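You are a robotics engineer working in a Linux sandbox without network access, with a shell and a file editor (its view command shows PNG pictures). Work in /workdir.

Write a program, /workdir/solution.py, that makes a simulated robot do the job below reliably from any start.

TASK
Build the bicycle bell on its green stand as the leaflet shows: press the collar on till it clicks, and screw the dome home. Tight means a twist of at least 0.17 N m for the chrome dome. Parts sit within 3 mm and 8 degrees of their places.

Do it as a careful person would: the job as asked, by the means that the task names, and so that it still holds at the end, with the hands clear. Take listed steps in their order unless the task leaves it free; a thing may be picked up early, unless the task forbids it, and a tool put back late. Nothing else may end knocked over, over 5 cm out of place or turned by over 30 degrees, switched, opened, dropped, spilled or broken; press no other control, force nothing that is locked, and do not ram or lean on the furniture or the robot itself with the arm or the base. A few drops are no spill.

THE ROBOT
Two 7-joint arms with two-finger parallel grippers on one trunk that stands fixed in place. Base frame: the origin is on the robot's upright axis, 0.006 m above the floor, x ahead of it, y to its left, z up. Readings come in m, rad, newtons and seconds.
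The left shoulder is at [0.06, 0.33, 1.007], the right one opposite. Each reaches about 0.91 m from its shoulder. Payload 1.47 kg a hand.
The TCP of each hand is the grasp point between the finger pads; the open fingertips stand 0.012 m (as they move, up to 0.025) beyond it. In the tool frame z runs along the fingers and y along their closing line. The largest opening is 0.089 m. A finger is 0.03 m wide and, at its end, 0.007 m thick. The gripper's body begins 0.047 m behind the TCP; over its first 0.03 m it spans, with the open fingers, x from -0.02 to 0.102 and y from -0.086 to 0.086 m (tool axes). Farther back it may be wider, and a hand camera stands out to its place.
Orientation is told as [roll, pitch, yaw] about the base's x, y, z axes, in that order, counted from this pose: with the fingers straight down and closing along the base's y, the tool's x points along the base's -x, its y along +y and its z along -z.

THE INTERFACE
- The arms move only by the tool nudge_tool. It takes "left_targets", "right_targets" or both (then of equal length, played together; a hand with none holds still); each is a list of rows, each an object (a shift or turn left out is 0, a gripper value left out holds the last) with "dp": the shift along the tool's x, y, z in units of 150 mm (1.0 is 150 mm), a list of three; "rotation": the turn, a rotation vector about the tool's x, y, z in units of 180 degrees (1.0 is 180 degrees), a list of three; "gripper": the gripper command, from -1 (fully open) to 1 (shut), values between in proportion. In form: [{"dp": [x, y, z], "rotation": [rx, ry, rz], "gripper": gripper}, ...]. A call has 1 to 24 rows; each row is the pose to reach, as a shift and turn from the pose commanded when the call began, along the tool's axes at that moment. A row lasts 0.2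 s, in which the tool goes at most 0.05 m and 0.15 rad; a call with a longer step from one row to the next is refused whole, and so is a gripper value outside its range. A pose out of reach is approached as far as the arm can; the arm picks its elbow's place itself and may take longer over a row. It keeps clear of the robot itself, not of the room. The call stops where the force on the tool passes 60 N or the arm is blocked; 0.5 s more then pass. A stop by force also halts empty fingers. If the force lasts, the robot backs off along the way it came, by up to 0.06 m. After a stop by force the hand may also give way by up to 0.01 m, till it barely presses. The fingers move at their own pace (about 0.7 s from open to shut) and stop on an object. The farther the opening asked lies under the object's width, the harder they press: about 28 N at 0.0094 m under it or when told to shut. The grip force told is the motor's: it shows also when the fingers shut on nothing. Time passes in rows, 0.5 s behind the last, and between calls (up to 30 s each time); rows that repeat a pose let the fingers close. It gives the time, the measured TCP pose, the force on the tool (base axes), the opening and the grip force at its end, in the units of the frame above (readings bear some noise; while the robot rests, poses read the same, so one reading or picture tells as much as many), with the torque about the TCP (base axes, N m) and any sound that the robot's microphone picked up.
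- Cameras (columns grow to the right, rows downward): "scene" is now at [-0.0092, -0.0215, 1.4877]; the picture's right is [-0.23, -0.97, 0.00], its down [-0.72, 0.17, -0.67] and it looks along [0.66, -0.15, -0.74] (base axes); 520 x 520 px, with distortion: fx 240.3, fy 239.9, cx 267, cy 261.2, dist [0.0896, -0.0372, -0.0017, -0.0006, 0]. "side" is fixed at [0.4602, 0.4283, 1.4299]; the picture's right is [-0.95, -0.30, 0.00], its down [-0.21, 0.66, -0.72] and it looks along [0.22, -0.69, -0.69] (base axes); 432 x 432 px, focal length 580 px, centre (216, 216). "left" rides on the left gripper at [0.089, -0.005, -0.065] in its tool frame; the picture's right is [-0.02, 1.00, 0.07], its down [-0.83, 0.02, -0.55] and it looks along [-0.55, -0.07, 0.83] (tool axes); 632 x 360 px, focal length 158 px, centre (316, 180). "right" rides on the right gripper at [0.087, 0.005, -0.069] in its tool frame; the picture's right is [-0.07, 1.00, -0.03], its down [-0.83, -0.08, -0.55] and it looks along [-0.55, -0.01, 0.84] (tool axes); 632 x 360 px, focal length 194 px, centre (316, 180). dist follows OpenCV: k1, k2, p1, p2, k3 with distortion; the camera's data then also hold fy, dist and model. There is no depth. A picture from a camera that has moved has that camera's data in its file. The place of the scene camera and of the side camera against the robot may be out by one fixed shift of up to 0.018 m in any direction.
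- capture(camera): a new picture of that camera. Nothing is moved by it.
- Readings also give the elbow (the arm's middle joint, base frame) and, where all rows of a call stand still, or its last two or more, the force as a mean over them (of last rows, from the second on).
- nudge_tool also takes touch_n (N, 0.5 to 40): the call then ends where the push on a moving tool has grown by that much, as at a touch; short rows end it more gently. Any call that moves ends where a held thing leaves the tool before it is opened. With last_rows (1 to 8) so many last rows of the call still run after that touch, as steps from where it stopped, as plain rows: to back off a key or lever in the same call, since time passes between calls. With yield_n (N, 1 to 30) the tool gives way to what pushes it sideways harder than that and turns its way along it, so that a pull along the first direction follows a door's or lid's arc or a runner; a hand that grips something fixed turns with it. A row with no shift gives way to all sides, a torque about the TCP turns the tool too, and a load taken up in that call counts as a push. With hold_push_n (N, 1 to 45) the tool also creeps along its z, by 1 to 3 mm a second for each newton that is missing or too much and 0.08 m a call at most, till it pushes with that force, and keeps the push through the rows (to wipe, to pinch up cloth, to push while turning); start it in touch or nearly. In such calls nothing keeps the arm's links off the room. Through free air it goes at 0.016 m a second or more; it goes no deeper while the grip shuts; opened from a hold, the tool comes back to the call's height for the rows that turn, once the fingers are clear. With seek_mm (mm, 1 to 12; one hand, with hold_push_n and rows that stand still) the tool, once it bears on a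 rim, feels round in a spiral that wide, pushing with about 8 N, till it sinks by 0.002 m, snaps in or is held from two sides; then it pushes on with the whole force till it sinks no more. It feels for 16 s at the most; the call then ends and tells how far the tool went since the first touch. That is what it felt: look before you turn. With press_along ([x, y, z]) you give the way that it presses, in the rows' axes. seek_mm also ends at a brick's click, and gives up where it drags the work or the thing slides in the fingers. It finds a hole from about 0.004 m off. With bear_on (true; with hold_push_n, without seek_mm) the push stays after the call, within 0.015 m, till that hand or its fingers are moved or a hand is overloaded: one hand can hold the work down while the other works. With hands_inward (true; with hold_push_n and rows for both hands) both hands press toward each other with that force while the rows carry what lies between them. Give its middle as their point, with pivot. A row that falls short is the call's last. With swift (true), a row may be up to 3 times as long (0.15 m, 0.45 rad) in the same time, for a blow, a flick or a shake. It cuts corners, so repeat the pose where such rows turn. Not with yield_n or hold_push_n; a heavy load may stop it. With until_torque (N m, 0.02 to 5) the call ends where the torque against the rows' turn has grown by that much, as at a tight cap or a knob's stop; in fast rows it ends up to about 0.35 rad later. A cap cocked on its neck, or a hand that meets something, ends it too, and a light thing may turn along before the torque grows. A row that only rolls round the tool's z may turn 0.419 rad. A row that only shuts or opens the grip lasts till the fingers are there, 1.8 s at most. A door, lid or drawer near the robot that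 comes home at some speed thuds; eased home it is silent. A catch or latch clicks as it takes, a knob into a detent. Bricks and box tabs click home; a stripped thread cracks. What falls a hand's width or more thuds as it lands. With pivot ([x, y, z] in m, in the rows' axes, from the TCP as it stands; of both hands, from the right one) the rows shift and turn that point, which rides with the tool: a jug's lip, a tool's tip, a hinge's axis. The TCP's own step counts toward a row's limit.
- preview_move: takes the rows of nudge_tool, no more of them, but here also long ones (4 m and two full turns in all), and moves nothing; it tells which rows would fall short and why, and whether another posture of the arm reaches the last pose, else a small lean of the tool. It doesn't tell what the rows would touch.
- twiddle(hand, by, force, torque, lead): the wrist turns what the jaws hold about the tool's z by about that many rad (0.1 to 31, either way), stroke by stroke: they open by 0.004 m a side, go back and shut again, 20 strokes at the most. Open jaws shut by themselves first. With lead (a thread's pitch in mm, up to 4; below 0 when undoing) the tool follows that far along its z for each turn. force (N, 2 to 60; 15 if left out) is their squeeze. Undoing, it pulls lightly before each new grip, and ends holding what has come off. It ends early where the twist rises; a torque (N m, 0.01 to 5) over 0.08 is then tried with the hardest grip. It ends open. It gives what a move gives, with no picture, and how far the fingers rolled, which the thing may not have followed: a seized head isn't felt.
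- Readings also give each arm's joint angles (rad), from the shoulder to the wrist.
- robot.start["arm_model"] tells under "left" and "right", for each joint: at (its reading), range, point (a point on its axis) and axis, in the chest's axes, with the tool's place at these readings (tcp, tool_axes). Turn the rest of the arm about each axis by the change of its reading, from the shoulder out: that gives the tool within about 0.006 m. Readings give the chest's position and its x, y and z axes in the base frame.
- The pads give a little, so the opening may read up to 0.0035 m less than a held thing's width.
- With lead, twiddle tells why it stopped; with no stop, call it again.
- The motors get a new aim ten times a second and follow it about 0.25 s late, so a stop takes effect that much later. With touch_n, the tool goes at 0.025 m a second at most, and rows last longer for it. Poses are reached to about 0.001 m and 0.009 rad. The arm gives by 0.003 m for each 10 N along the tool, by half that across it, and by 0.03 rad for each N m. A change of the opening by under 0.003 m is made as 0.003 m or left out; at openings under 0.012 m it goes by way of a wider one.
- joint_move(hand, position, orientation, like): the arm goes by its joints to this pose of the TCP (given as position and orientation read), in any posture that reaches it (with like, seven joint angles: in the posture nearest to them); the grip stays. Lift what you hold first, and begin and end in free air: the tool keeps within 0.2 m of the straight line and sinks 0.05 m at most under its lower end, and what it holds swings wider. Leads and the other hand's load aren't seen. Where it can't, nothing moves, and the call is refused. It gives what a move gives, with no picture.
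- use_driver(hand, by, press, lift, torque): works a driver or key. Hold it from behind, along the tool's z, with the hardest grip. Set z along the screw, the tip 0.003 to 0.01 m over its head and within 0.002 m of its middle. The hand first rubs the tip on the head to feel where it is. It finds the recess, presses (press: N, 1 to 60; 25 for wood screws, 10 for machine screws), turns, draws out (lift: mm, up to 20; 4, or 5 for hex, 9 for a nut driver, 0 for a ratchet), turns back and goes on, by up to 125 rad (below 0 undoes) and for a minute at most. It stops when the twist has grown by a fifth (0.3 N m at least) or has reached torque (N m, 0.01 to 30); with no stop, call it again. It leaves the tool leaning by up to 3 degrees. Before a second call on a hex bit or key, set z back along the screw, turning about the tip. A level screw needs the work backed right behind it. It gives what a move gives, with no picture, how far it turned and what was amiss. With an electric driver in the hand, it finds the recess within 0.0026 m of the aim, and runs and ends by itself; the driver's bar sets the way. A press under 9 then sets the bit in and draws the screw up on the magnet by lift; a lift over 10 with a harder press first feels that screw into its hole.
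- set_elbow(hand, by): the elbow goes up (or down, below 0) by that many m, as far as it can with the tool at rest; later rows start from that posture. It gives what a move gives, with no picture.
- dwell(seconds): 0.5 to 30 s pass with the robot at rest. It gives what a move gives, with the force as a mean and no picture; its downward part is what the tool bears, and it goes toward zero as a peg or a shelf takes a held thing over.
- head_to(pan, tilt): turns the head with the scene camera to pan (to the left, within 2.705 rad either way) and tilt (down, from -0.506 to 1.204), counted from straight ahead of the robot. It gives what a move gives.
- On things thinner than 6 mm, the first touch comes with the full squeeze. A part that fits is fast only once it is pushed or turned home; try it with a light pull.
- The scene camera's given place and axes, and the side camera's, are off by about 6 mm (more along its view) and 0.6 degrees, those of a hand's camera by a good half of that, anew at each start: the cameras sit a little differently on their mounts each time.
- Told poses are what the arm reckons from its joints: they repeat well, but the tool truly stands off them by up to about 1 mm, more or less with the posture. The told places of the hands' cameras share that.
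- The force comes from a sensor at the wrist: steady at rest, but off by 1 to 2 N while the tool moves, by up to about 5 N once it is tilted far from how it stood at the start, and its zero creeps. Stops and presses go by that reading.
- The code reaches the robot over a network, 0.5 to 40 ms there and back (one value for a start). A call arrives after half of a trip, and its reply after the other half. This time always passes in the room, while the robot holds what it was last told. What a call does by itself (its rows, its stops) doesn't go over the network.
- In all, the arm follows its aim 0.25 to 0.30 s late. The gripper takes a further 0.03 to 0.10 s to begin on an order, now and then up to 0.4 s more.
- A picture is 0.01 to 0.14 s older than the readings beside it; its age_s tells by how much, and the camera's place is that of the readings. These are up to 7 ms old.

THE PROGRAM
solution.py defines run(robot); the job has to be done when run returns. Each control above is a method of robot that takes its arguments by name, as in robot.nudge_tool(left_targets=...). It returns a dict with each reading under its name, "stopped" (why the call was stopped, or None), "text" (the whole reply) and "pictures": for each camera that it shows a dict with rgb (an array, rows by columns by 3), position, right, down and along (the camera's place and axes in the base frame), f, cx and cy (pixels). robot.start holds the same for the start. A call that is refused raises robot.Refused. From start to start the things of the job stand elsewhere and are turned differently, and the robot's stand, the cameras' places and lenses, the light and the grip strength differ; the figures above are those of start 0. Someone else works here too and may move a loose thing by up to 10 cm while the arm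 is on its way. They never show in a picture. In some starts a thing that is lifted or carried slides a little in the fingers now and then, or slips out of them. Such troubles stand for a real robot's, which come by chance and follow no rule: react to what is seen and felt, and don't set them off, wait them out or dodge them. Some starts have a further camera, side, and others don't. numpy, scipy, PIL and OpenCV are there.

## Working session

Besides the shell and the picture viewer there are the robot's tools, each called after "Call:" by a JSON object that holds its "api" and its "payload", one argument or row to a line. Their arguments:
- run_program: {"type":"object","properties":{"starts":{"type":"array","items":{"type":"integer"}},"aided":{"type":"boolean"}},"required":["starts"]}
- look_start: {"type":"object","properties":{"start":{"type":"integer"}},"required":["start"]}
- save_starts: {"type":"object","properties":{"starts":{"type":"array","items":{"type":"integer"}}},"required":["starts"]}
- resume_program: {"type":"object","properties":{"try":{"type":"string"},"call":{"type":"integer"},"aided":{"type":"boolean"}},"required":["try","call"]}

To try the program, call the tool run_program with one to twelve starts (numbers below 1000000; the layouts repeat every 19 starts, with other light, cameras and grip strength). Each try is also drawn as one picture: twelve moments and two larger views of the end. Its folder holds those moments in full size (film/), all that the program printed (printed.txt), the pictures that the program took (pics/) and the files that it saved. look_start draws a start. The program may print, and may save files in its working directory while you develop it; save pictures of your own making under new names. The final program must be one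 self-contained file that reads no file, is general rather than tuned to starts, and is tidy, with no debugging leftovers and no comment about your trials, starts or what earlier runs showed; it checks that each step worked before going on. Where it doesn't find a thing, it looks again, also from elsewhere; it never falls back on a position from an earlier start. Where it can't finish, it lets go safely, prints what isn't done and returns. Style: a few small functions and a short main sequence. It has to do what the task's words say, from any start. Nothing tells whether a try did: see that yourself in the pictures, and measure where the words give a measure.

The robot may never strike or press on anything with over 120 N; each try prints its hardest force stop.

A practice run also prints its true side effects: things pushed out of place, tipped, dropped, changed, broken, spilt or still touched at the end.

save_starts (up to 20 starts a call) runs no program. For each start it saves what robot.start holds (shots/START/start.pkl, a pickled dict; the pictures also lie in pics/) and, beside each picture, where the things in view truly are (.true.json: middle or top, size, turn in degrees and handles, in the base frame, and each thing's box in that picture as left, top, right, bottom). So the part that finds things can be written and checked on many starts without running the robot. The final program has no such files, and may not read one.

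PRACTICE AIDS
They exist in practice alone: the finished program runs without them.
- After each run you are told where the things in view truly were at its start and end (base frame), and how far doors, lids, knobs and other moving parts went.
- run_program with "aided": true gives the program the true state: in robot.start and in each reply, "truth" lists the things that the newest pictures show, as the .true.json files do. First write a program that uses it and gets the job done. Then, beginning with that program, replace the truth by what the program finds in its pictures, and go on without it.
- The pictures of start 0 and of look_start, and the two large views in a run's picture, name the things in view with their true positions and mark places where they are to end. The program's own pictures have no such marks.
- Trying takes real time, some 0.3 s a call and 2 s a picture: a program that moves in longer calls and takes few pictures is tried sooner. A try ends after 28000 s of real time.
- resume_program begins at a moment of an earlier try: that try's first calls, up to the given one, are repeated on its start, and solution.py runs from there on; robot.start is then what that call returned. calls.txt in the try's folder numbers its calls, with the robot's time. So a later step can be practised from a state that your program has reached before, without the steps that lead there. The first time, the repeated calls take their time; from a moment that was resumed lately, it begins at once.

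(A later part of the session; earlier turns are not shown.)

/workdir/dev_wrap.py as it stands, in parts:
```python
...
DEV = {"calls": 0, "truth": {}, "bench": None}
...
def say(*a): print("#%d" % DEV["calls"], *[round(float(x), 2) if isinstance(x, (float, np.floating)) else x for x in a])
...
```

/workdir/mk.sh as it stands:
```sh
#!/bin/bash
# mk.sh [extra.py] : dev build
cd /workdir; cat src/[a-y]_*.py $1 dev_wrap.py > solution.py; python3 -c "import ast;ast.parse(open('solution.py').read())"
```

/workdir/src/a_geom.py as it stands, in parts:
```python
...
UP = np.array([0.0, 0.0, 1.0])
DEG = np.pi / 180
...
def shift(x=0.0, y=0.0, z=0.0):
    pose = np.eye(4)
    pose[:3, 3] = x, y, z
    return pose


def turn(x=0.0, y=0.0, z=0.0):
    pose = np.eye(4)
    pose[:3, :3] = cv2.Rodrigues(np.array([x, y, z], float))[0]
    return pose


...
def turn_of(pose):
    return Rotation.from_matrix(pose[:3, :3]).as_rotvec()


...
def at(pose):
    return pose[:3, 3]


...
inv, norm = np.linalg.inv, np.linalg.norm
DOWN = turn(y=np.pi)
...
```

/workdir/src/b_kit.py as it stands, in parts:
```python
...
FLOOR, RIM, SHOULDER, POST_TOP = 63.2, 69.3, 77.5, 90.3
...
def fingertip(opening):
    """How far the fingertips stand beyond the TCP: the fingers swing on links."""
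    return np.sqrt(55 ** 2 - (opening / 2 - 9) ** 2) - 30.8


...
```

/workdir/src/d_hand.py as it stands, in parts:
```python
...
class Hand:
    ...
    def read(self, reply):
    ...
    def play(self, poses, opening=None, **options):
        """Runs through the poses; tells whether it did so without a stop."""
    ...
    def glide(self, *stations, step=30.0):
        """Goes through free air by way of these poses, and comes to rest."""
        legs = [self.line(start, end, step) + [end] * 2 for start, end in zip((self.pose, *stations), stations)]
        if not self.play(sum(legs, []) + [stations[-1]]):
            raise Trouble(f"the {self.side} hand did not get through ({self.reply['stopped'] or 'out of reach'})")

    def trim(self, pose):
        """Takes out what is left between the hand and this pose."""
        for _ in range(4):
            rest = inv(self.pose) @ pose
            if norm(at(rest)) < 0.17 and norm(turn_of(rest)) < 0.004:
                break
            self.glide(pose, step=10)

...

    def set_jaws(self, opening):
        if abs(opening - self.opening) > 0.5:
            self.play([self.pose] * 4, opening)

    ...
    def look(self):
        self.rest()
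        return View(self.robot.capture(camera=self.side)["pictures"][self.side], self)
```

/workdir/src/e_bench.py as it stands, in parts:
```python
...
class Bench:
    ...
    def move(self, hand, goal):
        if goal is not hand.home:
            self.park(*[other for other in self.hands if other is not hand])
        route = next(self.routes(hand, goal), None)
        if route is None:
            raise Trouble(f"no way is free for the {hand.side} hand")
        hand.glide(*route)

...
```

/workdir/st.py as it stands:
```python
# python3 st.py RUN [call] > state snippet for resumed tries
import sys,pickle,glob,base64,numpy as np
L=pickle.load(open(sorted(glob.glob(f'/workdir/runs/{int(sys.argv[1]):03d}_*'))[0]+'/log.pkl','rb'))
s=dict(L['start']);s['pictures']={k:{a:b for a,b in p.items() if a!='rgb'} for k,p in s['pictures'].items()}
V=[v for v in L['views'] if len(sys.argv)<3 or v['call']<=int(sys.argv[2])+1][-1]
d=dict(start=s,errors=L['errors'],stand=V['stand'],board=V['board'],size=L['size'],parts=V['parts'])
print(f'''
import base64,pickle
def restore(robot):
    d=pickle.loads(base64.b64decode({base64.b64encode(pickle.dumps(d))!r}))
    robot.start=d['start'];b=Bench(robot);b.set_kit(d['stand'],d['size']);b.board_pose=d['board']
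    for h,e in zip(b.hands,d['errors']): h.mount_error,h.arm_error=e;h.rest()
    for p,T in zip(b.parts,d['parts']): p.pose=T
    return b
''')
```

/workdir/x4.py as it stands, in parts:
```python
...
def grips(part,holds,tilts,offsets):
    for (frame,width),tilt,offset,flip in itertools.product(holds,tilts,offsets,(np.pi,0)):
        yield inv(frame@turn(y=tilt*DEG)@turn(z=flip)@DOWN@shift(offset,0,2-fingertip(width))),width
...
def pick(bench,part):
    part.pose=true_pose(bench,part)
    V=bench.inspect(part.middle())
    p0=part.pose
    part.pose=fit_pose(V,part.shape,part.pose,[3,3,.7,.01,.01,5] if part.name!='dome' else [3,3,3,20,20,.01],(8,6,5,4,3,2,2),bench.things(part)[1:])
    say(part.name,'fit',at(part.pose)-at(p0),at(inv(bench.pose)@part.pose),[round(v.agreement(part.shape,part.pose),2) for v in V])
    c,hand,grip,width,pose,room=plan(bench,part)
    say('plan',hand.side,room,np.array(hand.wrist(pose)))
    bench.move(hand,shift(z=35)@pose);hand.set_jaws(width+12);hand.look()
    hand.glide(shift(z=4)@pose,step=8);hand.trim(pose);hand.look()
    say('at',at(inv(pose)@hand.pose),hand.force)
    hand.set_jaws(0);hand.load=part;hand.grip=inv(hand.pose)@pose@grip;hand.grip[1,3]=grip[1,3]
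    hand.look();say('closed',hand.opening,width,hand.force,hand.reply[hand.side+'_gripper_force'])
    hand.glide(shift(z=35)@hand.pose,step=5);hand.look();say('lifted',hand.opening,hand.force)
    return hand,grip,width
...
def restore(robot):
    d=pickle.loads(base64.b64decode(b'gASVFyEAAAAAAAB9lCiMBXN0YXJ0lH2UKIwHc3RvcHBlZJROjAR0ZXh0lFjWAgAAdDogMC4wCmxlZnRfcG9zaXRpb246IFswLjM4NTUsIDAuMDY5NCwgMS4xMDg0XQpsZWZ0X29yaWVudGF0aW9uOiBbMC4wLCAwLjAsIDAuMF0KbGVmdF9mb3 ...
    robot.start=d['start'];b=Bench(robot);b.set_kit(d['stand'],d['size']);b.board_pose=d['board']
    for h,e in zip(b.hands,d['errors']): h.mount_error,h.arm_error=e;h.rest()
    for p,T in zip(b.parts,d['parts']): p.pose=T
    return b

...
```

Call:
{"api": "resume_program", "payload": {
  "try": "009_start13",
  "call": 371,
  "aided": true
}}

```text
start 13: the program ran to its end; ended at 668 s after 87 calls; force stops 0; side effects: none; picture: runs/011_start13/film.png
truly, at the start (base frame, m): thumb lever middle [0.614, 0.009, 0.769], turned 115.0 degrees; lever spring middle [0.692, -0.13, 0.769], turned -101.0 degrees; cog middle [0.618, -0.115, 0.769], turned -155.0 degrees; spinner middle [0.566, -0.095, 0.769], turned 177.0 degrees; striker ring middle [0.58, -0.281, 0.769], turned -115.0 degrees; striker ring middle [0.57, -0.33, 0.769], turned -93.0 degrees; collar middle [0.654, -0.296, 0.768], turned -101.0 degrees; chrome dome middle [0.664, -0.342, 0.77], turned 81.0 degrees; black lock nut middle [0.615, 0.123, 0.766], turned -97.0 degrees; lock washer middle [0.613, 0.177, 0.767], turned -97.0 degrees; bell base middle [0.639, -0.206, 0.803], turned -101.0 degrees; hub cone middle [0.673, 0.116, 0.768], turned -97.0 degrees
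truly, at the end (base frame, m): thumb lever middle [0.615, -0.195, 0.831], turned -87.0 degrees; lever spring middle [0.62, -0.202, 0.827], turned -130.0 degrees; cog middle [0.635, -0.22, 0.826], turned -6.0 degrees; spinner middle [0.637, -0.206, 0.831], turned 84.0 degrees; striker ring middle [0.64, -0.189, 0.837], turned -39.0 degrees; striker ring middle [0.636, -0.223, 0.837], turned 160.0 degrees; collar middle [0.637, -0.206, 0.84], turned -124.0 degrees; chrome dome middle [0.637, -0.206, 0.842], turned 155.0 degrees; bell base middle [0.636, -0.206, 0.803], turned -97.0 degrees; bicycle bell board middle [0.636, -0.206, 0.759], turned -101.0 degrees; leaflet middle [0.864, -0.218, 0.875], turned -98.0 degrees; hub sprocket middle [0.667, 0.277, 0.767], turned -97.0 degrees; lock washer middle [0.613, 0.177, 0.767], turned -97.0 degrees; planet gear middle [0.66, 0.463, 0.766], turned -97.0 degrees; snap ring middle [0.672, 0.188, 0.767], turned -97.0 degrees; hub cone middle [0.673, 0.116, 0.768], turned -97.0 degrees
1.756, 0.002, 1.377, 1.562]
left_elbow: [0.1161, 0.3299, 1.299]
right_position: [0.6422, -0.2031, 0.8778]
right_orientation: [-0.003, -0.002, -2.609]
right_force: [1.1, 0.4, 0.3]
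right_mean force: [2.5, 1.42, 5.5]
right_torque: [-0.08, 0.11, -0.01]
right_opening: 0.0
right_gripper_force: 22.1
right_joint angles: [-0.237, 0.578, 0.565, 1.604, -0.339, 1.063, -0.108]
right_elbow: [0.258, -0.3488, 1.2281]
chest position: [-0.0, 0.0001, 1.007]
chest axes: [[1.0, 0.0, 0.0], [0.0, 1.0, 0.0], [0.0, 0.0, 1.0]]
head pan, tilt: [-0.218, 0.803]
fingers rolled: 0.0
strokes: 0
stopped: the grip shut on nothing
#81 [ 2.05  2.99 27.16] [{'name': 'chrome dome', 'centre': [0.637, -0.206, 0.842], 'size': [0.058, 0.058, 0.022], 'yaw': 155.0, 'tilt': 0, 'foot_top_z': [0.831, 0.853]}] [{'name': 'bell base', 'centre': [0.636, -0.206, 0.803], 'size': [0.09, 0.073, 0.089], 'yaw': -97.0, 'tilt': 0, 'foot_top_z': [0.759, 0.848]}] [{'name': 'thumb lever', 'centre': [0.615, -0.195, 0.831], 'size': [0.047, 0.042, 0.021], 'yaw': -87.0, 'tilt': 0, 'foot_top_z': [0.821, 0.842]}]
   #82 twiddle the jaws are shut, and hold nothing {'fingers rolled': 0.0, 'strokes': 0}
t: 663.8
left_position: [0.5421, 0.3308, 1.0617]
left_orientation: [-0.003, 0.0, -1.576]
left_force: [0.1, 0.1, 0.3]
left_mean force: [0.06, 0.19, 0.3]
left_torque: [-0.02, 0.01, -0.01]
left_opening: 0.0889
left_gripper_force: 0.1
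left_joint angles: [0.169, 0.012, -0.171, 1.756, 0.002, 1.377, 1.562]
left_elbow: [0.1161, 0.3299, 1.299]
right_position: [0.6423, -0.203, 0.8778]
right_orientation: [-0.003, -0.002, -2.609]
right_force: [0.8, 0.1, 0.1]
right_mean force: [0.71, 0.16, -0.1]
right_torque: [-0.04, 0.09, -0.01]
right_opening: 0.0
right_gripper_force: 14.8
right_joint angles: [-0.237, 0.578, 0.565, 1.604, -0.339, 1.063, -0.108]
right_elbow: [0.258, -0.3488, 1.2281]
chest position: [-0.0, 0.0001, 1.007]
chest axes: [[1.0, 0.0, 0.0], [0.0, 1.0, 0.0], [0.0, 0.0, 1.0]]
head pan, tilt: [-0.218, 0.803]
fingers rolled: 0.0
strokes: 0
stopped: the jaws are shut, and hold nothing
#84 [ 2.05  2.99 27.16] [{'name': 'chrome dome', 'centre': [0.637, -0.206, 0.842], 'size': [0.058, 0.058, 0.022], 'yaw': 155.0, 'tilt': 0, 'foot_top_z': [0.831, 0.853]}] [{'name': 'bell base', 'centre': [0.636, -0.206, 0.803], 'size': [0.09, 0.073, 0.089], 'yaw': -97.0, 'tilt': 0, 'foot_top_z': [0.759, 0.848]}] [{'name': 'thumb lever', 'centre': [0.615, -0.195, 0.831], 'size': [0.047, 0.042, 0.021], 'yaw': -87.0, 'tilt': 0, 'foot_top_z': [0.821, 0.842]}]
```

```bash
cd /workdir && cat runs/011*/printed.txt | grep -v '^left_\|^chest\|^head\|^right_elbow' | cut -c1-560
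```

```text
#5 7.6
#11 plain [-0.15 -0.01  6.11] [0.19 0.08 0.13] [ 0.8  0.1 -0.2] 7.6
#12 plain [-0.05 -0.31  4.01] [0.19 0.08 0.13] [ 0.6 -0.1  0.3] 7.6
#13 plain [ 0.15 -0.31  2.11] [0.19 0.08 0.13] [0.8 0.5 0.3] 7.6
#14 0 [ 0.35 -0.21  1.81] [0.19 0.08 0.13] [0.9 0.6 1.3] 7.6
#15 1 [ 0.65 -0.11  1.71] [ 0.17 -0.03  0.13] [0.  0.3 3.4] 7.6
#16 2 [1.15 0.19 1.71] [ 0.17 -0.03  0.13] [-1.6  0.3  6.6] 7.9
#17 3 [0.25 0.49 1.51] [ 0.26 -0.17  0.13] [-2.8 -0.5  7.8] 4.3
#18 4 [0.25 0.49 1.51] [ 0.26 -0.17  0.13] [-3.   0.4  9.2] 4.3
#19 5 [0.15 0.49 1.51] [ 0.34 -0.36  0.13] [-2.4  0.  12. ] 4.3
#20 6 [0.25 0.49 1.51] [ 0.32 -0.47  0.13] [-3.4  0.  13.5] 4.3
#21 7 [0.15 0.49 1.51] [ 0.29 -0.58  0.13] [-2.9 -0.8 15.6] 4.3
#22 8 [0.15 0.49 1.51] [ 0.37 -0.77  0.02] [-2.  -0.9 16.6] 4.3
#23 9 [0.15 0.49 1.51] [ 0.35 -0.89  0.02] [-3.6 -1.2 19.6] 4.3
#24 10 [0.05 0.49 1.51] [ 0.39 -1.01  0.13] [-1.6 -0.4 20.1] 4.3
#25 11 [0.05 0.49 1.51] [ 0.37 -1.07  0.13] [-3.1 -0.5 23.1] 4.3
#27 [{'name': 'collar', 'centre': [0.641, -0.206, 0.84], 'size': [0.012, 0.011, 0.007], 'yaw': -129.0, 'tilt': 1, 'foot_top_z': [0.836, 0.844]}] [-3.3 -0.8 23.2]
#28 0 [0.05 0.49 1.51] [ 1.7  0.2 17.8] 4.3
#29 1 [0.05 0.49 1.51] [ 1.6  0.6 13.8] 4.3
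#30 2 [0.05 0.49 1.51] [4.6 1.2 9.3] 4.3
#31 3 [0.05 0.49 1.51] [5.2 1.8 5.6] 4.3
#32 4 [0.05 0.49 1.61] [5.2 1.2 2.3] 4.3
#33 5 [-0.35  0.69  2.01] [ 4.2  1.6 -0.9] 4.3
#44 dome fit [-0.5   0.77 -0.51] [127.92  48.66  -0.64] [np.float64(0.41), np.float64(0.43)]
#44 plan right 1.24 [506.82  -2.47]
#57 at [-0.02  0.32  0.07] [ 0.8 -0.1  0.2]
#60 closed 57.6 57.88 [-0.5 -0.2  3.8] 27.6
#63 lifted 57.6 [ 0.6  0.2 -0.2]
   #73 nudge_tool stopped in row 21 (right hand): the force on the tool changed by as much as was asked; the {}
#73 True [-0.05 -1.31  4.06] [ 0.  -1.1 -0.1]
#75 [{'name': 'chrome dome', 'centre': [0.64, -0.207, 0.842], 'size': [0.058, 0.058, 0.022], 'yaw': -104.0, 'tilt': 0, 'foot_top_z': [0.831, 0.853]}]
   #76 twiddle the grip shut on nothing {'fingers rolled': 1.745, 'strokes': 2}
t: 658.1
right_position: [0.6422, -0.2031, 0.8721]
right_orientation: [-0.009, 0.003, -2.609]
right_force: [-2.9, 1.2, 8.5]
right_mean force: [1.88, 0.85, 5.41]
right_torque: [0.41, 0.37, -0.04]
right_opening: 0.0432
right_gripper_force: 11.3
right_joint angles: [-0.243, 0.583, 0.567, 1.616, -0.339, 1.044, -0.112]
fingers rolled: 1.745
strokes: 2
stopped: the grip shut on nothing
#78 [ 3.35  3.39 26.86] [{'name': 'chrome dome', 'centre': [0.637, -0.206, 0.842], 'size': [0.058, 0.058, 0.022], 'yaw': 155.0, 'tilt': 0, 'foot_top_z': [0.831, 0.853]}] [{'name': 'bell base', 'centre': [0.636, -0.206, 0.803], 'size': [0.09, 0.073, 0.089], 'yaw': -97.0, 'tilt': 0, 'foot_top_z': [0.759, 0.848]}] [{'name': 'thumb lever', 'centre': [0.615, -0.195, 0.831], 'size': [0.047, 0.042, 0.021], 'yaw': -87.0, 'tilt': 0, 'foot_top_z': [0.821, 0.842]}]
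   #79 twiddle the grip shut on nothing {'fingers rolled': 0.0, 'strokes': 0}
t: 660.7
right_position: [0.6422, -0.2031, 0.8778]
right_orientation: [-0.003, -0.002, -2.609]
right_force: [1.1, 0.4, 0.3]
right_mean force: [2.5, 1.42, 5.5]
right_torque: [-0.08, 0.11, -0.01]
right_opening: 0.0
right_gripper_force: 22.1
right_joint angles: [-0.237, 0.578, 0.565, 1.604, -0.339, 1.063, -0.108]
fingers rolled: 0.0
strokes: 0
stopped: the grip shut on nothing
#81 [ 2.05  2.99 27.16] [{'name': 'chrome dome', 'centre': [0.637, -0.206, 0.842], 'size': [0.058, 0.058, 0.022], 'yaw': 155.0, 'tilt': 0, 'foot_top_z': [0.831, 0.853]}] [{'name': 'bell base', 'centre': [0.636, -0.206, 0.803], 'size': [0.09, 0.073, 0.089], 'yaw': -97.0, 'tilt': 0, 'foot_top_z': [0.759, 0.848]}] [{'name': 'thumb lever', 'centre': [0.615, -0.195, 0.831], 'size': [0.047, 0.042, 0.021], 'yaw': -87.0, 'tilt': 0, 'foot_top_z': [0.821, 0.842]}]
   #82 twiddle the jaws are shut, and hold nothing {'fingers rolled': 0.0, 'strokes': 0}
t: 663.8
right_position: [0.6423, -0.203, 0.8778]
right_orientation: [-0.003, -0.002, -2.609]
right_force: [0.8, 0.1, 0.1]
right_mean force: [0.71, 0.16, -0.1]
right_torque: [-0.04, 0.09, -0.01]
right_opening: 0.0
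right_gripper_force: 14.8
right_joint angles: [-0.237, 0.578, 0.565, 1.604, -0.339, 1.063, -0.108]
fingers rolled: 0.0
strokes: 0
stopped: the jaws are shut, and hold nothing
#84 [ 2.05  2.99 27.16] [{'name': 'chrome dome', 'centre': [0.637, -0.206, 0.842], 'size': [0.058, 0.058, 0.022], 'yaw': 155.0, 'tilt': 0, 'foot_top_z': [0.831, 0.853]}] [{'name': 'bell base', 'centre': [0.636, -0.206, 0.803], 'size': [0.09, 0.073, 0.089], 'yaw': -97.0, 'tilt': 0, 'foot_top_z': [0.759, 0.848]}] [{'name': 'thumb lever', 'centre': [0.615, -0.195, 0.831], 'size': [0.047, 0.042, 0.021], 'yaw': -87.0, 'tilt': 0, 'foot_top_z': [0.821, 0.842]}]
```

```bash
cd /workdir && python3 - <<'EOF'
def sub(f,a,b):
    s=open(f).read(); assert a in s,(f,a); open(f,'w').write(s.replace(a,b))
s=open('src/d_hand.py').read()
a=s.index("    def trim(");b=s.index("    def set_jaws")
s=s[:a]+'''    def feel(self, pose, force=4.0):
        """Creeps to the pose; tells whether it got there without touching anything."""
        way = at(pose) - at(self.pose)
        shares = np.linspace(1, 0, int(norm(way) / 0.8) + 2)[1:]
        return self.play([shift(*-way * share) @ pose for share in shares] + [pose], touch_n=force)

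    def lower(self, pose, heights, up=UP):
        """Creeps down over the pose in stages, each of which takes out what the last one left."""
        return all(self.feel(shift(*height * up) @ pose) for height in heights)

'''+s[b:]
open('src/d_hand.py','w').write(s)
sub('x3.py',"hand.glide(shift(z=4)@pose,step=8);hand.trim(pose);hand.look()","hand.glide(shift(z=12)@pose,step=8);hand.lower(pose,(7,3,0));hand.look()")
EOF
python3 st.py 9 356 > s_.py; sed '/^def run/,$d' x3.py > x4.py; cat s_.py >> x4.py; cat >> x4.py <<'EOF'
def tr(*ns): return [(n[-4:],t['centre'],t['yaw'],t['tilt']) for n in ns for t in DEV['truth'].get(n,[])]
def run(robot):
    bench=restore(robot);hand=bench.hands[1];k=bench.size;part=bench.parts[6]
    grip,width=next(grips(part,part.holds[:1],[0],[0]))
    goal=bench.pose@part.seat@inv(grip)
    def st(t): say(t,at(hand.pose)-at(goal),turn_of(hand.pose@inv(goal))/DEG,hand.force,hand.torque,hand.opening)
    hand.glide(shift(z=part.entry+25)@goal,shift(z=part.entry+12)@goal,step=8)
    for h in (part.entry+7,part.entry+4,part.entry+1,part.entry-3,part.entry-7,-1):
        ok=hand.lower(goal,[h]);st(h)
        if not ok: break
    if at(hand.pose)[2]-at(goal)[2]>4:
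        hand.play([hand.pose]*3,hold_push_n=6,seek_mm=2);st('seek');hand.lower(goal,[-1]);st('low')
    for f in (10,18,26,34,45):
        try: hand.play([hand.pose]*8,hold_push_n=f,yield_n=2)
        except Exception as e: print(e);hand.play([hand.pose]*8,hold_push_n=f)
        st(f);h='heard' in hand.reply
        hand.look();say(tr('collar','bell base'),hand.force)
        if h: break
    hand.set_jaws(17);part.pose=bench.pose@part.seat
    hand.glide(shift(z=40)@goal,step=8);hand.look();say(tr('collar','bell base'))
    part=bench.parts[7]
    hand,grip,width=pick(bench,part)
    goal=bench.pose@part.seat@turn(z=98*DEG)@inv(grip)
    bench.move(hand,shift(z=part.entry+14)@goal);hand.look()
    hand.lower(goal,(part.entry+6,part.entry,12,8,5,-2));st('on');hand.look();say(tr('chrome dome','bell base','thumb lever'))
    for i in range(14):
        z=at(hand.pose)[2]-at(goal)[2]
        hand.set_jaws(0)
        ok=hand.play([shift(z=z)@goal@turn(z=a) for a in np.linspace(0,np.pi/2,14)[1:]],hold_push_n=5,until_torque=.1)
        st('turned')
        hand.look();say(tr('chrome dome','bell base','thumb lever'),DEV['truth']['chrome dome'][0]['foot_top_z'],hand.force,hand.torque)
        if not ok: break
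        z=at(hand.pose)[2]-at(goal)[2]
        hand.set_jaws(width+8);hand.glide(shift(z=z)@goal);st('back')
EOF
./mk.sh x4.py
```

```text
(no output)
```

Call:
{"api": "resume_program", "payload": {
  "try": "009_start13",
  "call": 356,
  "aided": true
}}

```text
start 13: the program ran to its end; ended at 555 s after 26 calls; force stops 0; side effects: bell base is still touched; picture: runs/012_start13/film.png
truly, at the start (base frame, m): thumb lever middle [0.614, 0.009, 0.769], turned 115.0 degrees; lever spring middle [0.692, -0.13, 0.769], turned -101.0 degrees; cog middle [0.618, -0.115, 0.769], turned -155.0 degrees; spinner middle [0.566, -0.095, 0.769], turned 177.0 degrees; striker ring middle [0.58, -0.281, 0.769], turned -115.0 degrees; striker ring middle [0.57, -0.33, 0.769], turned -93.0 degrees; collar middle [0.654, -0.296, 0.768], turned -101.0 degrees; chrome dome middle [0.664, -0.342, 0.77], turned 81.0 degrees; black lock nut middle [0.615, 0.123, 0.766], turned -97.0 degrees; lock washer middle [0.613, 0.177, 0.767], turned -97.0 degrees; bell base middle [0.639, -0.206, 0.803], turned -101.0 degrees; hub cone middle [0.673, 0.116, 0.768], turned -97.0 degrees
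truly, at the end (base frame, m): thumb lever middle [0.621, -0.193, 0.831], turned -103.0 degrees; lever spring middle [0.623, -0.201, 0.827], turned -152.0 degrees; cog middle [0.638, -0.22, 0.826], turned -25.0 degrees; spinner middle [0.641, -0.207, 0.831], turned 79.0 degrees; striker ring middle [0.644, -0.189, 0.837], turned -45.0 degrees; striker ring middle [0.637, -0.223, 0.836], turned 150.0 degrees; collar middle [0.641, -0.206, 0.84], turned -138.0 degrees; chrome dome middle [0.664, -0.342, 0.77], turned 81.0 degrees; bell base middle [0.64, -0.206, 0.803], turned -101.0 degrees; bicycle bell board middle [0.636, -0.206, 0.759], turned -101.0 degrees; leaflet middle [0.864, -0.218, 0.875], turned -98.0 degrees; hub sprocket middle [0.667, 0.277, 0.767], turned -97.0 degrees; hub cone middle [0.673, 0.116, 0.768], turned -97.0 degrees; lock washer middle [0.613, 0.177, 0.767], turned -97.0 degrees; black lock nut middle [0.615, 0.123, 0.766], turned -97.0 degrees; planet gear middle [0.66, 0.463, 0.766], turned -97.0 degrees
#4 19.36 [-0.22 -0.2  18.88] [ 0.17 -0.33  0.18] [ 0.6  0.5 -0.1] [-0.1   0.08 -0.01] 11.5
#5 16.36 [-0.02 -0.3  16.58] [-0.24  0.28  0.24] [0.4 0.3 0.6] [-0.08  0.04 -0.01] 11.5
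#6 13.36 [ 0.28 -0.2  13.48] [ 0.17 -0.33 -0.28] [ 0.8  0.2 -0.1] [-0.07  0.11 -0.01] 11.5
#7 9.36 [-0.02  0.1   9.38] [-0.24  0.28  0.24] [0.8 0.4 0.4] [-0.1   0.1  -0.01] 11.5
#8 5.36 [0.48 0.1  5.18] [ 0.27  0.18 -0.33] [ 0.5  0.  -0.1] [-0.03  0.07 -0.01] 11.5
   #9 nudge_tool stopped in row 9 (right hand): the force on the tool changed by as much as was asked; the  {}
#9 -1 [-0.02  0.1   0.78] [ 0.13 -0.2   0.18] [0.1 0.3 0.2] [-0.1   0.02 -0.01] 11.5
#10 10 [-0.12  0.1   0.58] [ 0.15 -0.73  0.18] [-1.3 -0.1  8.9] [-0.08  0.02 -0.01] 11.5
#12 [('llar', [0.641, -0.206, 0.84], -133.0, 1), ('base', [0.64, -0.206, 0.803], -101.0, 0)] [-0.9  0.1  9.4]
#13 18 [-0.22 -0.    0.38] [ 0.28 -1.23  0.18] [-1.9 -0.3 17.8] [-0.1   0.02 -0.01] 11.5
#15 [('llar', [0.641, -0.206, 0.84], -133.0, 1), ('base', [0.64, -0.206, 0.803], -101.0, 0)] [-1.6 -0.2 17.8]
#16 26 [-0.02 -0.   -1.22] [ 0.22 -1.8   0.17] [-2.2 -0.9 26.5] [-0.09  0.14 -0.01] 11.5
#18 [('llar', [0.641, -0.206, 0.84], -136.0, 1), ('base', [0.64, -0.206, 0.803], -101.0, 0)] [-2.3 -0.8 26.4]
#19 34 [-0.32 -0.1  -1.42] [ 0.48 -2.55  0.16] [-0.5  0.3 32.8] [-0.13  0.06 -0.01] 11.5
#21 [('llar', [0.641, -0.207, 0.84], -136.0, 2), ('base', [0.64, -0.206, 0.803], -101.0, 0)] [-0.1  0.3 32.6]
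#22 45 [-0.42 -0.   -1.72] [ 0.21 -3.02  0.16] [-1.6 -0.5 45.5] [-0.15  0.01 -0.02] 11.5
#24 [('llar', [0.641, -0.207, 0.84], -136.0, 2), ('base', [0.64, -0.206, 0.803], -101.0, 0)] [-1.4 -0.5 45.1]
   #26 nudge_tool stopped in row 2 (right hand): the held thing left the tool; the commanded pose is now the {}
Traceback (most recent call last):
  File "solution.py", line 761, in run
    try: _run(Spy(robot))
         ~~~~^^^^^^^^^^^^
  File "solution.py", line 705, in run
    hand.glide(shift(z=40)@goal,step=8);hand.look();say(tr('collar','bell base'))
    ~~~~~~~~~~^^^^^^^^^^^^^^^^^^^^^^^^^
  File "solution.py", line 483, in glide
    raise Trouble(f"the {self.side} hand did not get through ({self.reply['stopped'] or 'out of reach'})")
<run_path>.Trouble: the right hand did not get through (stopped in row 2 (right hand): the held thing left the tool; the commanded pose is now the measured one)
```

```bash
cd /workdir && head -42 runs/012*/printed.txt | cut -c1-360
```

```text
#4 19.36 [-0.22 -0.2  18.88] [ 0.17 -0.33  0.18] [ 0.6  0.5 -0.1] [-0.1   0.08 -0.01] 11.5
#5 16.36 [-0.02 -0.3  16.58] [-0.24  0.28  0.24] [0.4 0.3 0.6] [-0.08  0.04 -0.01] 11.5
#6 13.36 [ 0.28 -0.2  13.48] [ 0.17 -0.33 -0.28] [ 0.8  0.2 -0.1] [-0.07  0.11 -0.01] 11.5
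#7 9.36 [-0.02  0.1   9.38] [-0.24  0.28  0.24] [0.8 0.4 0.4] [-0.1   0.1  -0.01] 11.5
#8 5.36 [0.48 0.1  5.18] [ 0.27  0.18 -0.33] [ 0.5  0.  -0.1] [-0.03  0.07 -0.01] 11.5
   #9 nudge_tool stopped in row 9 (right hand): the force on the tool changed by as much as was asked; the  {}
#9 -1 [-0.02  0.1   0.78] [ 0.13 -0.2   0.18] [0.1 0.3 0.2] [-0.1   0.02 -0.01] 11.5
#10 10 [-0.12  0.1   0.58] [ 0.15 -0.73  0.18] [-1.3 -0.1  8.9] [-0.08  0.02 -0.01] 11.5
#12 [('llar', [0.641, -0.206, 0.84], -133.0, 1), ('base', [0.64, -0.206, 0.803], -101.0, 0)] [-0.9  0.1  9.4]
#13 18 [-0.22 -0.    0.38] [ 0.28 -1.23  0.18] [-1.9 -0.3 17.8] [-0.1   0.02 -0.01] 11.5
#15 [('llar', [0.641, -0.206, 0.84], -133.0, 1), ('base', [0.64, -0.206, 0.803], -101.0, 0)] [-1.6 -0.2 17.8]
#16 26 [-0.02 -0.   -1.22] [ 0.22 -1.8   0.17] [-2.2 -0.9 26.5] [-0.09  0.14 -0.01] 11.5
#18 [('llar', [0.641, -0.206, 0.84], -136.0, 1), ('base', [0.64, -0.206, 0.803], -101.0, 0)] [-2.3 -0.8 26.4]
#19 34 [-0.32 -0.1  -1.42] [ 0.48 -2.55  0.16] [-0.5  0.3 32.8] [-0.13  0.06 -0.01] 11.5
#21 [('llar', [0.641, -0.207, 0.84], -136.0, 2), ('base', [0.64, -0.206, 0.803], -101.0, 0)] [-0.1  0.3 32.6]
#22 45 [-0.42 -0.   -1.72] [ 0.21 -3.02  0.16] [-1.6 -0.5 45.5] [-0.15  0.01 -0.02] 11.5
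#24 [('llar', [0.641, -0.207, 0.84], -136.0, 2), ('base', [0.64, -0.206, 0.803], -101.0, 0)] [-1.4 -0.5 45.1]
   #26 nudge_tool stopped in row 2 (right hand): the held thing left the tool; the commanded pose is now the {}
Traceback (most recent call last):
  File "solution.py", line 761, in run
    try: _run(Spy(robot))
         ~~~~^^^^^^^^^^^^
  File "solution.py", line 705, in run
    hand.glide(shift(z=40)@goal,step=8);hand.look();say(tr('collar','bell base'))
    ~~~~~~~~~~^^^^^^^^^^^^^^^^^^^^^^^^^
  File "solution.py", line 483, in glide
    raise Trouble(f"the {self.side} hand did not get through ({self.reply['stopped'] or 'out of reach'})")
<run_path>.Trouble: the right hand did not get through (stopped in row 2 (right hand): the held thing left the tool; the commanded pose is now the measured one)
```

```bash
cd /workdir && python3 - <<'EOF'
s=open('x4.py').read()
a=s.index("    for f in (10,18");b=s.index("    hand.set_jaws(17)")
s=s[:a]+'''    hand.set_jaws(17)
    w=5.2*k+2.6
    goal=bench.pose@shift(z=(FLOOR+14.5+7.6)*k+fingertip(w))@turn(z=np.pi)@DOWN
    hand.glide(shift(z=14)@goal,step=8);hand.set_jaws(w);st('jaws');hand.lower(goal,(10,7,4,-1));st('on')
    for f in (5,10,15,20,25,30,35,45):
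        hand.play([hand.pose]*8,hand.opening,hold_push_n=f,yield_n=2)
        st(f);h='heard' in hand.reply
        hand.look();say(tr('collar','bell base'),hand.force,hand.reply['right_gripper_force'])
        if h: break
    for i in range(2): hand.play([hand.pose]*10,hold_push_n=1,yield_n=1.5);st('eased')
'''+s[b:]
open('x4.py','w').write(s)
EOF
./mk.sh x4.py
```

```text
(no output)
```

Call:
{"api": "resume_program", "payload": {
  "try": "009_start13",
  "call": 356,
  "aided": true
}}

```text
start 13: the program ran to its end; ended at 679 s after 96 calls; force stops 0; side effects: bell base is still touched; bell dome is still touched; picture: runs/013_start13/film.png
truly, at the start (base frame, m): thumb lever middle [0.614, 0.009, 0.769], turned 115.0 degrees; lever spring middle [0.692, -0.13, 0.769], turned -101.0 degrees; cog middle [0.618, -0.115, 0.769], turned -155.0 degrees; spinner middle [0.566, -0.095, 0.769], turned 177.0 degrees; striker ring middle [0.58, -0.281, 0.769], turned -115.0 degrees; striker ring middle [0.57, -0.33, 0.769], turned -93.0 degrees; collar middle [0.654, -0.296, 0.768], turned -101.0 degrees; chrome dome middle [0.664, -0.342, 0.77], turned 81.0 degrees; black lock nut middle [0.615, 0.123, 0.766], turned -97.0 degrees; lock washer middle [0.613, 0.177, 0.767], turned -97.0 degrees; bell base middle [0.639, -0.206, 0.803], turned -101.0 degrees; hub cone middle [0.673, 0.116, 0.768], turned -97.0 degrees
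truly, at the end (base frame, m): thumb lever middle [0.621, -0.192, 0.831], turned -105.0 degrees; lever spring middle [0.623, -0.201, 0.827], turned -150.0 degrees; cog middle [0.638, -0.22, 0.826], turned -25.0 degrees; spinner middle [0.64, -0.206, 0.831], turned 79.0 degrees; striker ring middle [0.637, -0.222, 0.837], turned 152.0 degrees; chrome dome middle [0.64, -0.206, 0.842], turned 30.0 degrees; bell base middle [0.639, -0.206, 0.803], turned -102.0 degrees; bicycle bell board middle [0.636, -0.206, 0.759], turned -101.0 degrees; leaflet middle [0.864, -0.218, 0.875], turned -98.0 degrees; hub sprocket middle [0.667, 0.277, 0.767], turned -97.0 degrees; hub cone middle [0.673, 0.116, 0.768], turned -97.0 degrees; black lock nut middle [0.615, 0.123, 0.766], turned -97.0 degrees; lock washer middle [0.613, 0.177, 0.767], turned -97.0 degrees; planet gear middle [0.66, 0.463, 0.766], turned -97.0 degrees; driver middle [0.743, 0.116, 0.769], turned -97.0 degrees; snap ring middle [0.672, 0.188, 0.767], turned -97.0 degrees
[-0.04  0.11  0.  ] 7.9
#31 [('llar', [0.641, -0.206, 0.839], -135.0, 2), ('base', [0.64, -0.206, 0.803], -101.0, 0)] [-2.  -0.3 25.2] 1.4
#32 eased [-1.52 -0.2   0.65] [0.1  0.51 0.13] [1.2 0.3 1.4] [-0.09  0.09 -0.01] 7.6
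#33 eased [-1.32 -0.2   0.55] [0.08 0.39 0.13] [0.4 0.1 2.3] [-0.08  0.06 -0.02] 7.6
#37 [('llar', [0.641, -0.207, 0.839], -134.0, 0), ('base', [0.64, -0.206, 0.803], -101.0, 0)]
#44 dome fit [-0.44  0.72 -0.47] [127.65  49.16  -0.62] [np.float64(0.38), np.float64(0.41)]
#44 plan right 1.32 [506.77  -2.47]
#56 at [-0.15  0.05  0.31] [ 0.3  0.6 -0.1]
#59 closed 57.6 57.88 [ 1.1 -0.5  2.8] 27.7
#62 lifted 57.6 [ 0.6  0.  -0.3]
   #72 nudge_tool stopped in row 4 (right hand): the force on the tool changed by as much as was asked; the  {}
#72 on [0.38 0.4  3.94] [-0.01 -0.11 -0.01] [ 2.8  0.9 -1.2] [-0.06  0.18 -0.05] 56.9
#74 [('dome', [0.64, -0.206, 0.842], -59.0, 0), ('base', [0.639, -0.206, 0.803], -101.0, 0), ('ever', [0.621, -0.193, 0.831], -105.0, 0)]
#76 turned [-0.72 -0.5   3.84] [ -0.24  -0.21 -90.31] [-1.7  0.3  4.7] [-0.1   0.14  0.02] 56.9
#78 [('dome', [0.64, -0.206, 0.842], -149.0, 0), ('base', [0.639, -0.206, 0.803], -101.0, 0), ('ever', [0.621, -0.193, 0.831], -105.0, 0)] [0.831, 0.853] [-1.8  0.3  4.5] [-0.1   0.12  0.01]
#80 back [-0.32  0.1   0.44] [ 0.26 -0.42 -0.07] [0.4 0.2 0.2] [-0.06  0.05 -0.01] 66.2
#82 turned [-0.72 -0.3   0.24] [ -0.01  -0.18 -90.03] [-2.8 -0.6  4.9] [-0.11 -0.09  0.01] 56.9
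#84 [('dome', [0.64, -0.206, 0.842], 121.0, 0), ('base', [0.639, -0.206, 0.803], -101.0, 0), ('ever', [0.621, -0.193, 0.831], -105.0, 0)] [0.831, 0.853] [-3.9 -0.5  5.1] [-0.11 -0.11  0.01]
#86 back [ 0.78  0.3  -2.26] [-0.1   0.29 -0.01] [0.7 0.2 0.3] [-0.05  0.07 -0.02] 66.2
#88 turned [-0.62 -1.3  -2.66] [  0.11   0.26 -90.08] [-3.  -1.9  5.9] [0.02 0.1  0.02] 56.9
#90 [('dome', [0.64, -0.206, 0.841], 30.0, 0), ('base', [0.639, -0.206, 0.803], -101.0, 0), ('ever', [0.621, -0.193, 0.831], -105.0, 0)] [0.83, 0.853] [-3.3 -1.7  6. ] [0.   0.04 0.02]
#92 back [ 0.08  0.4  -5.16] [-0.23  0.01  0.22] [ 0.8 -0.3 -0.1] [ 0.01  0.1  -0.01] 65.9
   #94 nudge_tool stopped in row 2 (right hand): the torque grew by the amount asked; the commanded pose is  {}
#94 turned [-0.12  0.4  -5.16] [-0.17  0.01 -0.19] [-0.1  0.   1.1] [-0.06  0.08  0.  ] 56.9
#96 [('dome', [0.64, -0.206, 0.842], 30.0, 0), ('base', [0.639, -0.206, 0.803], -102.0, 0), ('ever', [0.621, -0.192, 0.831], -105.0, 0)] [0.83, 0.853] [ 0.1 -0.2  0.6] [ 0.07  0.05 -0.02]
```

```bash
cd /workdir && sed -n 7,44p runs/013*/printed.txt | cut -c1-360
```

```text
#8 seek [-1.72 -0.4   1.58] [ 0.6  -1.11  0.58] [ 4.   0.  -0.7] [-0.05 -0.03 -0.01] 11.5
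   #9 nudge_tool stopped in row 5 (right hand): the force on the tool changed by as much as was asked; the  {}
#9 low [-0.72 -0.1   0.78] [ 0.15 -0.15  0.07] [1.1 0.  0.7] [-0.05  0.02 -0.01] 11.5
#12 jaws [-0.32 -0.5  14.05] [ 0.15 -0.15  0.07] [0.6 0.2 0.1] [-0.06  0.08 -0.01] 7.6
   #16 nudge_tool stopped in row 8 (right hand): the force on the tool changed by as much as was asked; the  {}
#16 on [0.48 0.2  1.65] [ 0.11 -0.02  0.13] [0.1 0.3 0.3] [-0.1   0.01  0.  ] 7.6
#17 5 [0.58 0.5  1.45] [ 0.13 -0.2   0.12] [-0.1 -0.2  4.3] [-0.06  0.05 -0.01] 7.9
#19 [('llar', [0.641, -0.206, 0.84], -134.0, 1), ('base', [0.639, -0.206, 0.803], -101.0, 0)] [-0.3 -0.3  4.2] 0.8
#20 10 [0.48 0.4  1.25] [ 0.2  -0.45  0.12] [-0.8  0.   9.5] [-0.06 -0.01 -0.01] 7.9
#22 [('llar', [0.641, -0.206, 0.84], -134.0, 2), ('base', [0.64, -0.206, 0.803], -101.0, 0)] [-0.6  0.2  9.6] 0.1
#23 15 [0.58 0.6  1.35] [ 0.27 -0.7   0.12] [-2.  -0.4 15. ] [-0.13  0.03 -0.01] 7.9
#25 [('llar', [0.641, -0.206, 0.84], -134.0, 2), ('base', [0.64, -0.206, 0.803], -101.0, 0)] [-1.7 -0.6 15. ] 0.4
#26 20 [0.38 0.5  1.15] [ 0.33 -1.    0.12] [-2.2 -0.2 19.5] [-0.11  0.09 -0.01] 7.9
#28 [('llar', [0.641, -0.206, 0.84], -134.0, 3), ('base', [0.64, -0.206, 0.803], -101.0, 0)] [-2.2 -0.2 19.7] 0.6
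   #29 nudge_tool  {'heard': 'snap'}
#29 25 [0.18 0.5  0.05] [ 0.36 -0.83  0.12] [-2.5 -0.4 25.3] [-0.04  0.11  0.  ] 7.9
#31 [('llar', [0.641, -0.206, 0.839], -135.0, 2), ('base', [0.64, -0.206, 0.803], -101.0, 0)] [-2.  -0.3 25.2] 1.4
#32 eased [-1.52 -0.2   0.65] [0.1  0.51 0.13] [1.2 0.3 1.4] [-0.09  0.09 -0.01] 7.6
#33 eased [-1.32 -0.2   0.55] [0.08 0.39 0.13] [0.4 0.1 2.3] [-0.08  0.06 -0.02] 7.6
#37 [('llar', [0.641, -0.207, 0.839], -134.0, 0), ('base', [0.64, -0.206, 0.803], -101.0, 0)]
#44 dome fit [-0.44  0.72 -0.47] [127.65  49.16  -0.62] [np.float64(0.38), np.float64(0.41)]
#44 plan right 1.32 [506.77  -2.47]
#56 at [-0.15  0.05  0.31] [ 0.3  0.6 -0.1]
#59 closed 57.6 57.88 [ 1.1 -0.5  2.8] 27.7
#62 lifted 57.6 [ 0.6  0.  -0.3]
   #72 nudge_tool stopped in row 4 (right hand): the force on the tool changed by as much as was asked; the  {}
#72 on [0.38 0.4  3.94] [-0.01 -0.11 -0.01] [ 2.8  0.9 -1.2] [-0.06  0.18 -0.05] 56.9
#74 [('dome', [0.64, -0.206, 0.842], -59.0, 0), ('base', [0.639, -0.206, 0.803], -101.0, 0), ('ever', [0.621, -0.193, 0.831], -105.0, 0)]
#76 turned [-0.72 -0.5   3.84] [ -0.24  -0.21 -90.31] [-1.7  0.3  4.7] [-0.1   0.14  0.02] 56.9
#78 [('dome', [0.64, -0.206, 0.842], -149.0, 0), ('base', [0.639, -0.206, 0.803], -101.0, 0), ('ever', [0.621, -0.193, 0.831], -105.0, 0)] [0.831, 0.853] [-1.8  0.3  4.5] [-0.1   0.12  0.01]
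#80 back [-0.32  0.1   0.44] [ 0.26 -0.42 -0.07] [0.4 0.2 0.2] [-0.06  0.05 -0.01] 66.2
#82 turned [-0.72 -0.3   0.24] [ -0.01  -0.18 -90.03] [-2.8 -0.6  4.9] [-0.11 -0.09  0.01] 56.9
#84 [('dome', [0.64, -0.206, 0.842], 121.0, 0), ('base', [0.639, -0.206, 0.803], -101.0, 0), ('ever', [0.621, -0.193, 0.831], -105.0, 0)] [0.831, 0.853] [-3.9 -0.5  5.1] [-0.11 -0.11  0.01]
#86 back [ 0.78  0.3  -2.26] [-0.1   0.29 -0.01] [0.7 0.2 0.3] [-0.05  0.07 -0.02] 66.2
#88 turned [-0.62 -1.3  -2.66] [  0.11   0.26 -90.08] [-3.  -1.9  5.9] [0.02 0.1  0.02] 56.9
#90 [('dome', [0.64, -0.206, 0.841], 30.0, 0), ('base', [0.639, -0.206, 0.803], -101.0, 0), ('ever', [0.621, -0.193, 0.831], -105.0, 0)] [0.83, 0.853] [-3.3 -1.7  6. ] [0.   0.04 0.02]
#92 back [ 0.08  0.4  -5.16] [-0.23  0.01  0.22] [ 0.8 -0.3 -0.1] [ 0.01  0.1  -0.01] 65.9
   #94 nudge_tool stopped in row 2 (right hand): the torque grew by the amount asked; the commanded pose is  {}
```

```bash
cd /workdir && head -7 runs/013*/printed.txt | cut -c1-200; python3 st.py 13 73 > s_.py; sed '/^def run/,$d' x3.py > x5.py; cat s_.py >> x5.py; cat >> x5.py <<'EOF'
def tr(*ns): return [(n[-4:],t['centre'],t['yaw'],t['tilt']) for n in ns for t in DEV['truth'].get(n,[])]
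def run(robot):
    bench=restore(robot);hand=bench.hands[1];k=bench.size;part=bench.parts[7]
    grip,width=next(grips(part,part.holds[:1],[0],[0]))
    goal=bench.pose@part.seat@turn(z=98*DEG)@inv(grip)
    def st(t): say(t,at(hand.pose)-at(goal),turn_of(hand.pose@inv(goal))/DEG,hand.force,hand.torque,hand.opening)
    z=at(hand.pose)[2]-at(goal)[2]
    for i in range(24):
        ok=hand.play([shift(z=z-1.5)@goal@turn(z=a) for a in np.linspace(0,np.pi/2,14)[1:]],until_torque=.06)
        st('turned');z=at(hand.pose)[2]-at(goal)[2]
        if i%3==0 or not ok: hand.look();say(tr('chrome dome','bell base','thumb lever'),DEV['truth']['chrome dome'][0]['foot_top_z'],hand.force,hand.torque)
        hand.set_jaws(width+8);hand.glide(shift(z=z+1.5)@goal);hand.feel(shift(z=z)@goal);hand.set_jaws(0)
        if not ok: break
    st('again')
    for f in (1,15):
      hand.play([hand.pose]*8,hold_push_n=f,yield_n=2);st('push')
      for t in (.1,.1,.1):
        hand.play([hand.pose@turn(z=a) for a in np.linspace(0,.15,11)[1:]],until_torque=t);st('tight')
        hand.look();say(tr('chrome dome','bell base','thumb lever'),hand.force,hand.torque)
        if abs(hand.torque[2])>.25: break
    for i in range(1): hand.play([hand.pose]*10,hold_push_n=1,yield_n=1.5);st('eased')
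    hand.set_jaws(width+8);hand.glide(shift(z=50)@hand.pose);hand.look()
EOF
./mk.sh x5.py; grep -n . runs/013*/calls.txt | sed -n '426,431p'
```

```text
#4 19.36 [ 0.18 -0.2  18.78] [ 0.25  0.07 -0.1 ] [ 0.7  0.3 -0.2] [-0.07  0.09  0.  ] 11.5
#5 16.36 [-0.32  0.1  16.88] [ 0.25  0.07 -0.1 ] [0.6 0.  0.6] [-0.04  0.07 -0.01] 11.5
#6 13.36 [ 0.28  0.1  13.38] [-0.36 -0.34 -0.1 ] [0.5 0.3 0.2] [-0.08  0.06 -0.01] 11.5
   #7 nudge_tool stopped in row 7 (right hand): the force on the tool changed by as much as was asked; the  {}
#7 9.36 [ 0.28  0.4  10.98] [0.19 0.08 0.41] [0.6 0.  0. ] [-0.06  0.12 -0.01] 11.5
   #8 nudge_tool stopped in row 3 (right hand): it sank and bears again, or is held from two sides; the com {'the right tool went since the first touch': [-0.0018, -0.0004, 0.0007]}
#8 seek [-1.72 -0.4   1.58] [ 0.6  -1.11  0.58] [ 4.   0.  -0.7] [-0.05 -0.03 -0.01] 11.5
426:426 636.9 s nudge_tool
427:427 638.6 s nudge_tool
428:428 640.0 s nudge_tool
429:429 641.0 s dwell
430:430 641.1 s capture
431:431 642.4 s nudge_tool
```

Call:
{"api": "resume_program", "payload": {
  "try": "013_start13",
  "call": 429,
  "aided": true
}}

```text
start 13: the program ran to its end; ended at 861 s after 109 calls; force stops 0; side effects: none; picture: runs/014_start13/film.png
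truly, at the start (base frame, m): thumb lever middle [0.614, 0.009, 0.769], turned 115.0 degrees; lever spring middle [0.692, -0.13, 0.769], turned -101.0 degrees; cog middle [0.618, -0.115, 0.769], turned -155.0 degrees; spinner middle [0.566, -0.095, 0.769], turned 177.0 degrees; striker ring middle [0.58, -0.281, 0.769], turned -115.0 degrees; striker ring middle [0.57, -0.33, 0.769], turned -93.0 degrees; collar middle [0.654, -0.296, 0.768], turned -101.0 degrees; chrome dome middle [0.664, -0.342, 0.77], turned 81.0 degrees; black lock nut middle [0.615, 0.123, 0.766], turned -97.0 degrees; lock washer middle [0.613, 0.177, 0.767], turned -97.0 degrees; bell base middle [0.639, -0.206, 0.803], turned -101.0 degrees; hub cone middle [0.673, 0.116, 0.768], turned -97.0 degrees
truly, at the end (base frame, m): thumb lever middle [0.621, -0.192, 0.831], turned -105.0 degrees; lever spring middle [0.624, -0.201, 0.827], turned -150.0 degrees; cog middle [0.638, -0.22, 0.826], turned -25.0 degrees; spinner middle [0.641, -0.206, 0.831], turned 79.0 degrees; striker ring middle [0.637, -0.222, 0.837], turned 152.0 degrees; chrome dome middle [0.64, -0.206, 0.839], turned 109.0 degrees; bell base middle [0.639, -0.206, 0.803], turned -102.0 degrees; bicycle bell board middle [0.636, -0.205, 0.759], turned -101.0 degrees; leaflet middle [0.864, -0.218, 0.875], turned -98.0 degrees; hub sprocket middle [0.667, 0.277, 0.767], turned -97.0 degrees; lock washer middle [0.613, 0.177, 0.767], turned -97.0 degrees; planet gear middle [0.66, 0.463, 0.766], turned -97.0 degrees; hub cone middle [0.673, 0.116, 0.768], turned -97.0 degrees; snap ring middle [0.672, 0.188, 0.767], turned -97.0 degrees; black lock nut middle [0.615, 0.123, 0.766], turned -97.0 degrees; axle stand middle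 [0.745, 0.376, 0.818], turned -97.0 degrees
r', [0.621, -0.192, 0.831], -105.0, 0)] [0.828, 0.85] [ 1.   0.1 -0.1] [-0.02  0.09 -0.07]
#84 again [0.18 0.2  0.54] [ 0.25  0.27 -0.07] [0.9 0.3 0. ] [-0.07  0.1   0.  ] 58.0
#85 push [0.18 0.2  0.54] [ 0.25  0.27 -0.07] [ 1.1 -0.1  0.2] [-0.01  0.09  0.01] 58.0
   #86 nudge_tool stopped in row 5 (right hand): the torque grew by the amount asked; the commanded pose is  {}
#86 tight [0.08 0.2  0.44] [ 0.2   0.27 -3.28] [0.7 0.1 0.1] [-0.06  0.06  0.1 ] 58.0
#88 [('dome', [0.64, -0.206, 0.839], 127.0, 0), ('base', [0.639, -0.206, 0.803], -102.0, 0), ('ever', [0.621, -0.192, 0.831], -105.0, 0)] [ 0.5 -0.3  0.3] [-0.01  0.04  0.09]
#89 tight [0.08 0.1  0.44] [  0.27   0.25 -11.53] [ 0.7 -0.1 -0.4] [-0.05  0.08  0.18] 58.0
#91 [('dome', [0.64, -0.206, 0.839], 119.0, 0), ('base', [0.639, -0.206, 0.803], -102.0, 0), ('ever', [0.621, -0.192, 0.831], -105.0, 0)] [ 0.8 -0.2  0.2] [-0.03  0.08  0.17]
#92 tight [0.08 0.1  0.44] [  0.29   0.23 -20.18] [0.6 0.  0.1] [-0.03  0.05  0.25] 58.0
#94 [('dome', [0.64, -0.206, 0.839], 110.0, 0), ('base', [0.639, -0.206, 0.803], -102.0, 0), ('ever', [0.621, -0.192, 0.831], -105.0, 0)] [0.6 0.1 0.3] [-0.05  0.06  0.22]
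#95 push [ 0.78 -0.3  -2.16] [  0.17  -0.04 -21.1 ] [-0.9 -1.3 13.1] [-0.04  0.15  0.06] 58.0
   #96 nudge_tool stopped in row 3 (right hand): the torque grew by the amount asked; the commanded pose is  {}
#96 tight [ 0.78 -0.1  -4.06] [  0.2    0.07 -22.82] [1.6 0.3 0. ] [-0.09  0.07 -0.06] 58.0
#98 [('dome', [0.64, -0.206, 0.839], 110.0, 0), ('base', [0.639, -0.206, 0.803], -102.0, 0), ('ever', [0.621, -0.192, 0.831], -105.0, 0)] [1.1 0.2 0.1] [-0.07  0.06 -0.08]
   #99 nudge_tool stopped in row 3 (right hand): the torque grew by the amount asked; the commanded pose is  {}
#99 tight [ 0.78 -0.1  -4.06] [  0.2    0.07 -23.51] [ 0.8  0.  -0.4] [-0.02  0.08 -0.15] 58.0
#101 [('dome', [0.64, -0.206, 0.839], 110.0, 0), ('base', [0.639, -0.206, 0.803], -102.0, 0), ('ever', [0.621, -0.192, 0.831], -105.0, 0)] [ 0.7  0.1 -0.3] [-0.05  0.09 -0.16]
   #102 nudge_tool stopped in row 3 (right hand): the torque grew by the amount asked; the commanded pose is  {}
#102 tight [ 0.78 -0.1  -4.16] [  0.2    0.06 -24.02] [ 0.8 -0.1  0.1] [-0.01  0.08 -0.17] 58.0
#104 [('dome', [0.64, -0.206, 0.839], 109.0, 0), ('base', [0.639, -0.206, 0.803], -102.0, 0), ('ever', [0.621, -0.192, 0.831], -105.0, 0)] [ 0.7 -0.2  0. ] [ 0.    0.08 -0.19]
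#105 eased [ 0.68 -0.1  -4.16] [  0.2    0.07 -23.91] [ 0.4 -0.2  2.5] [-0.02  0.13 -0.15] 58.0
```

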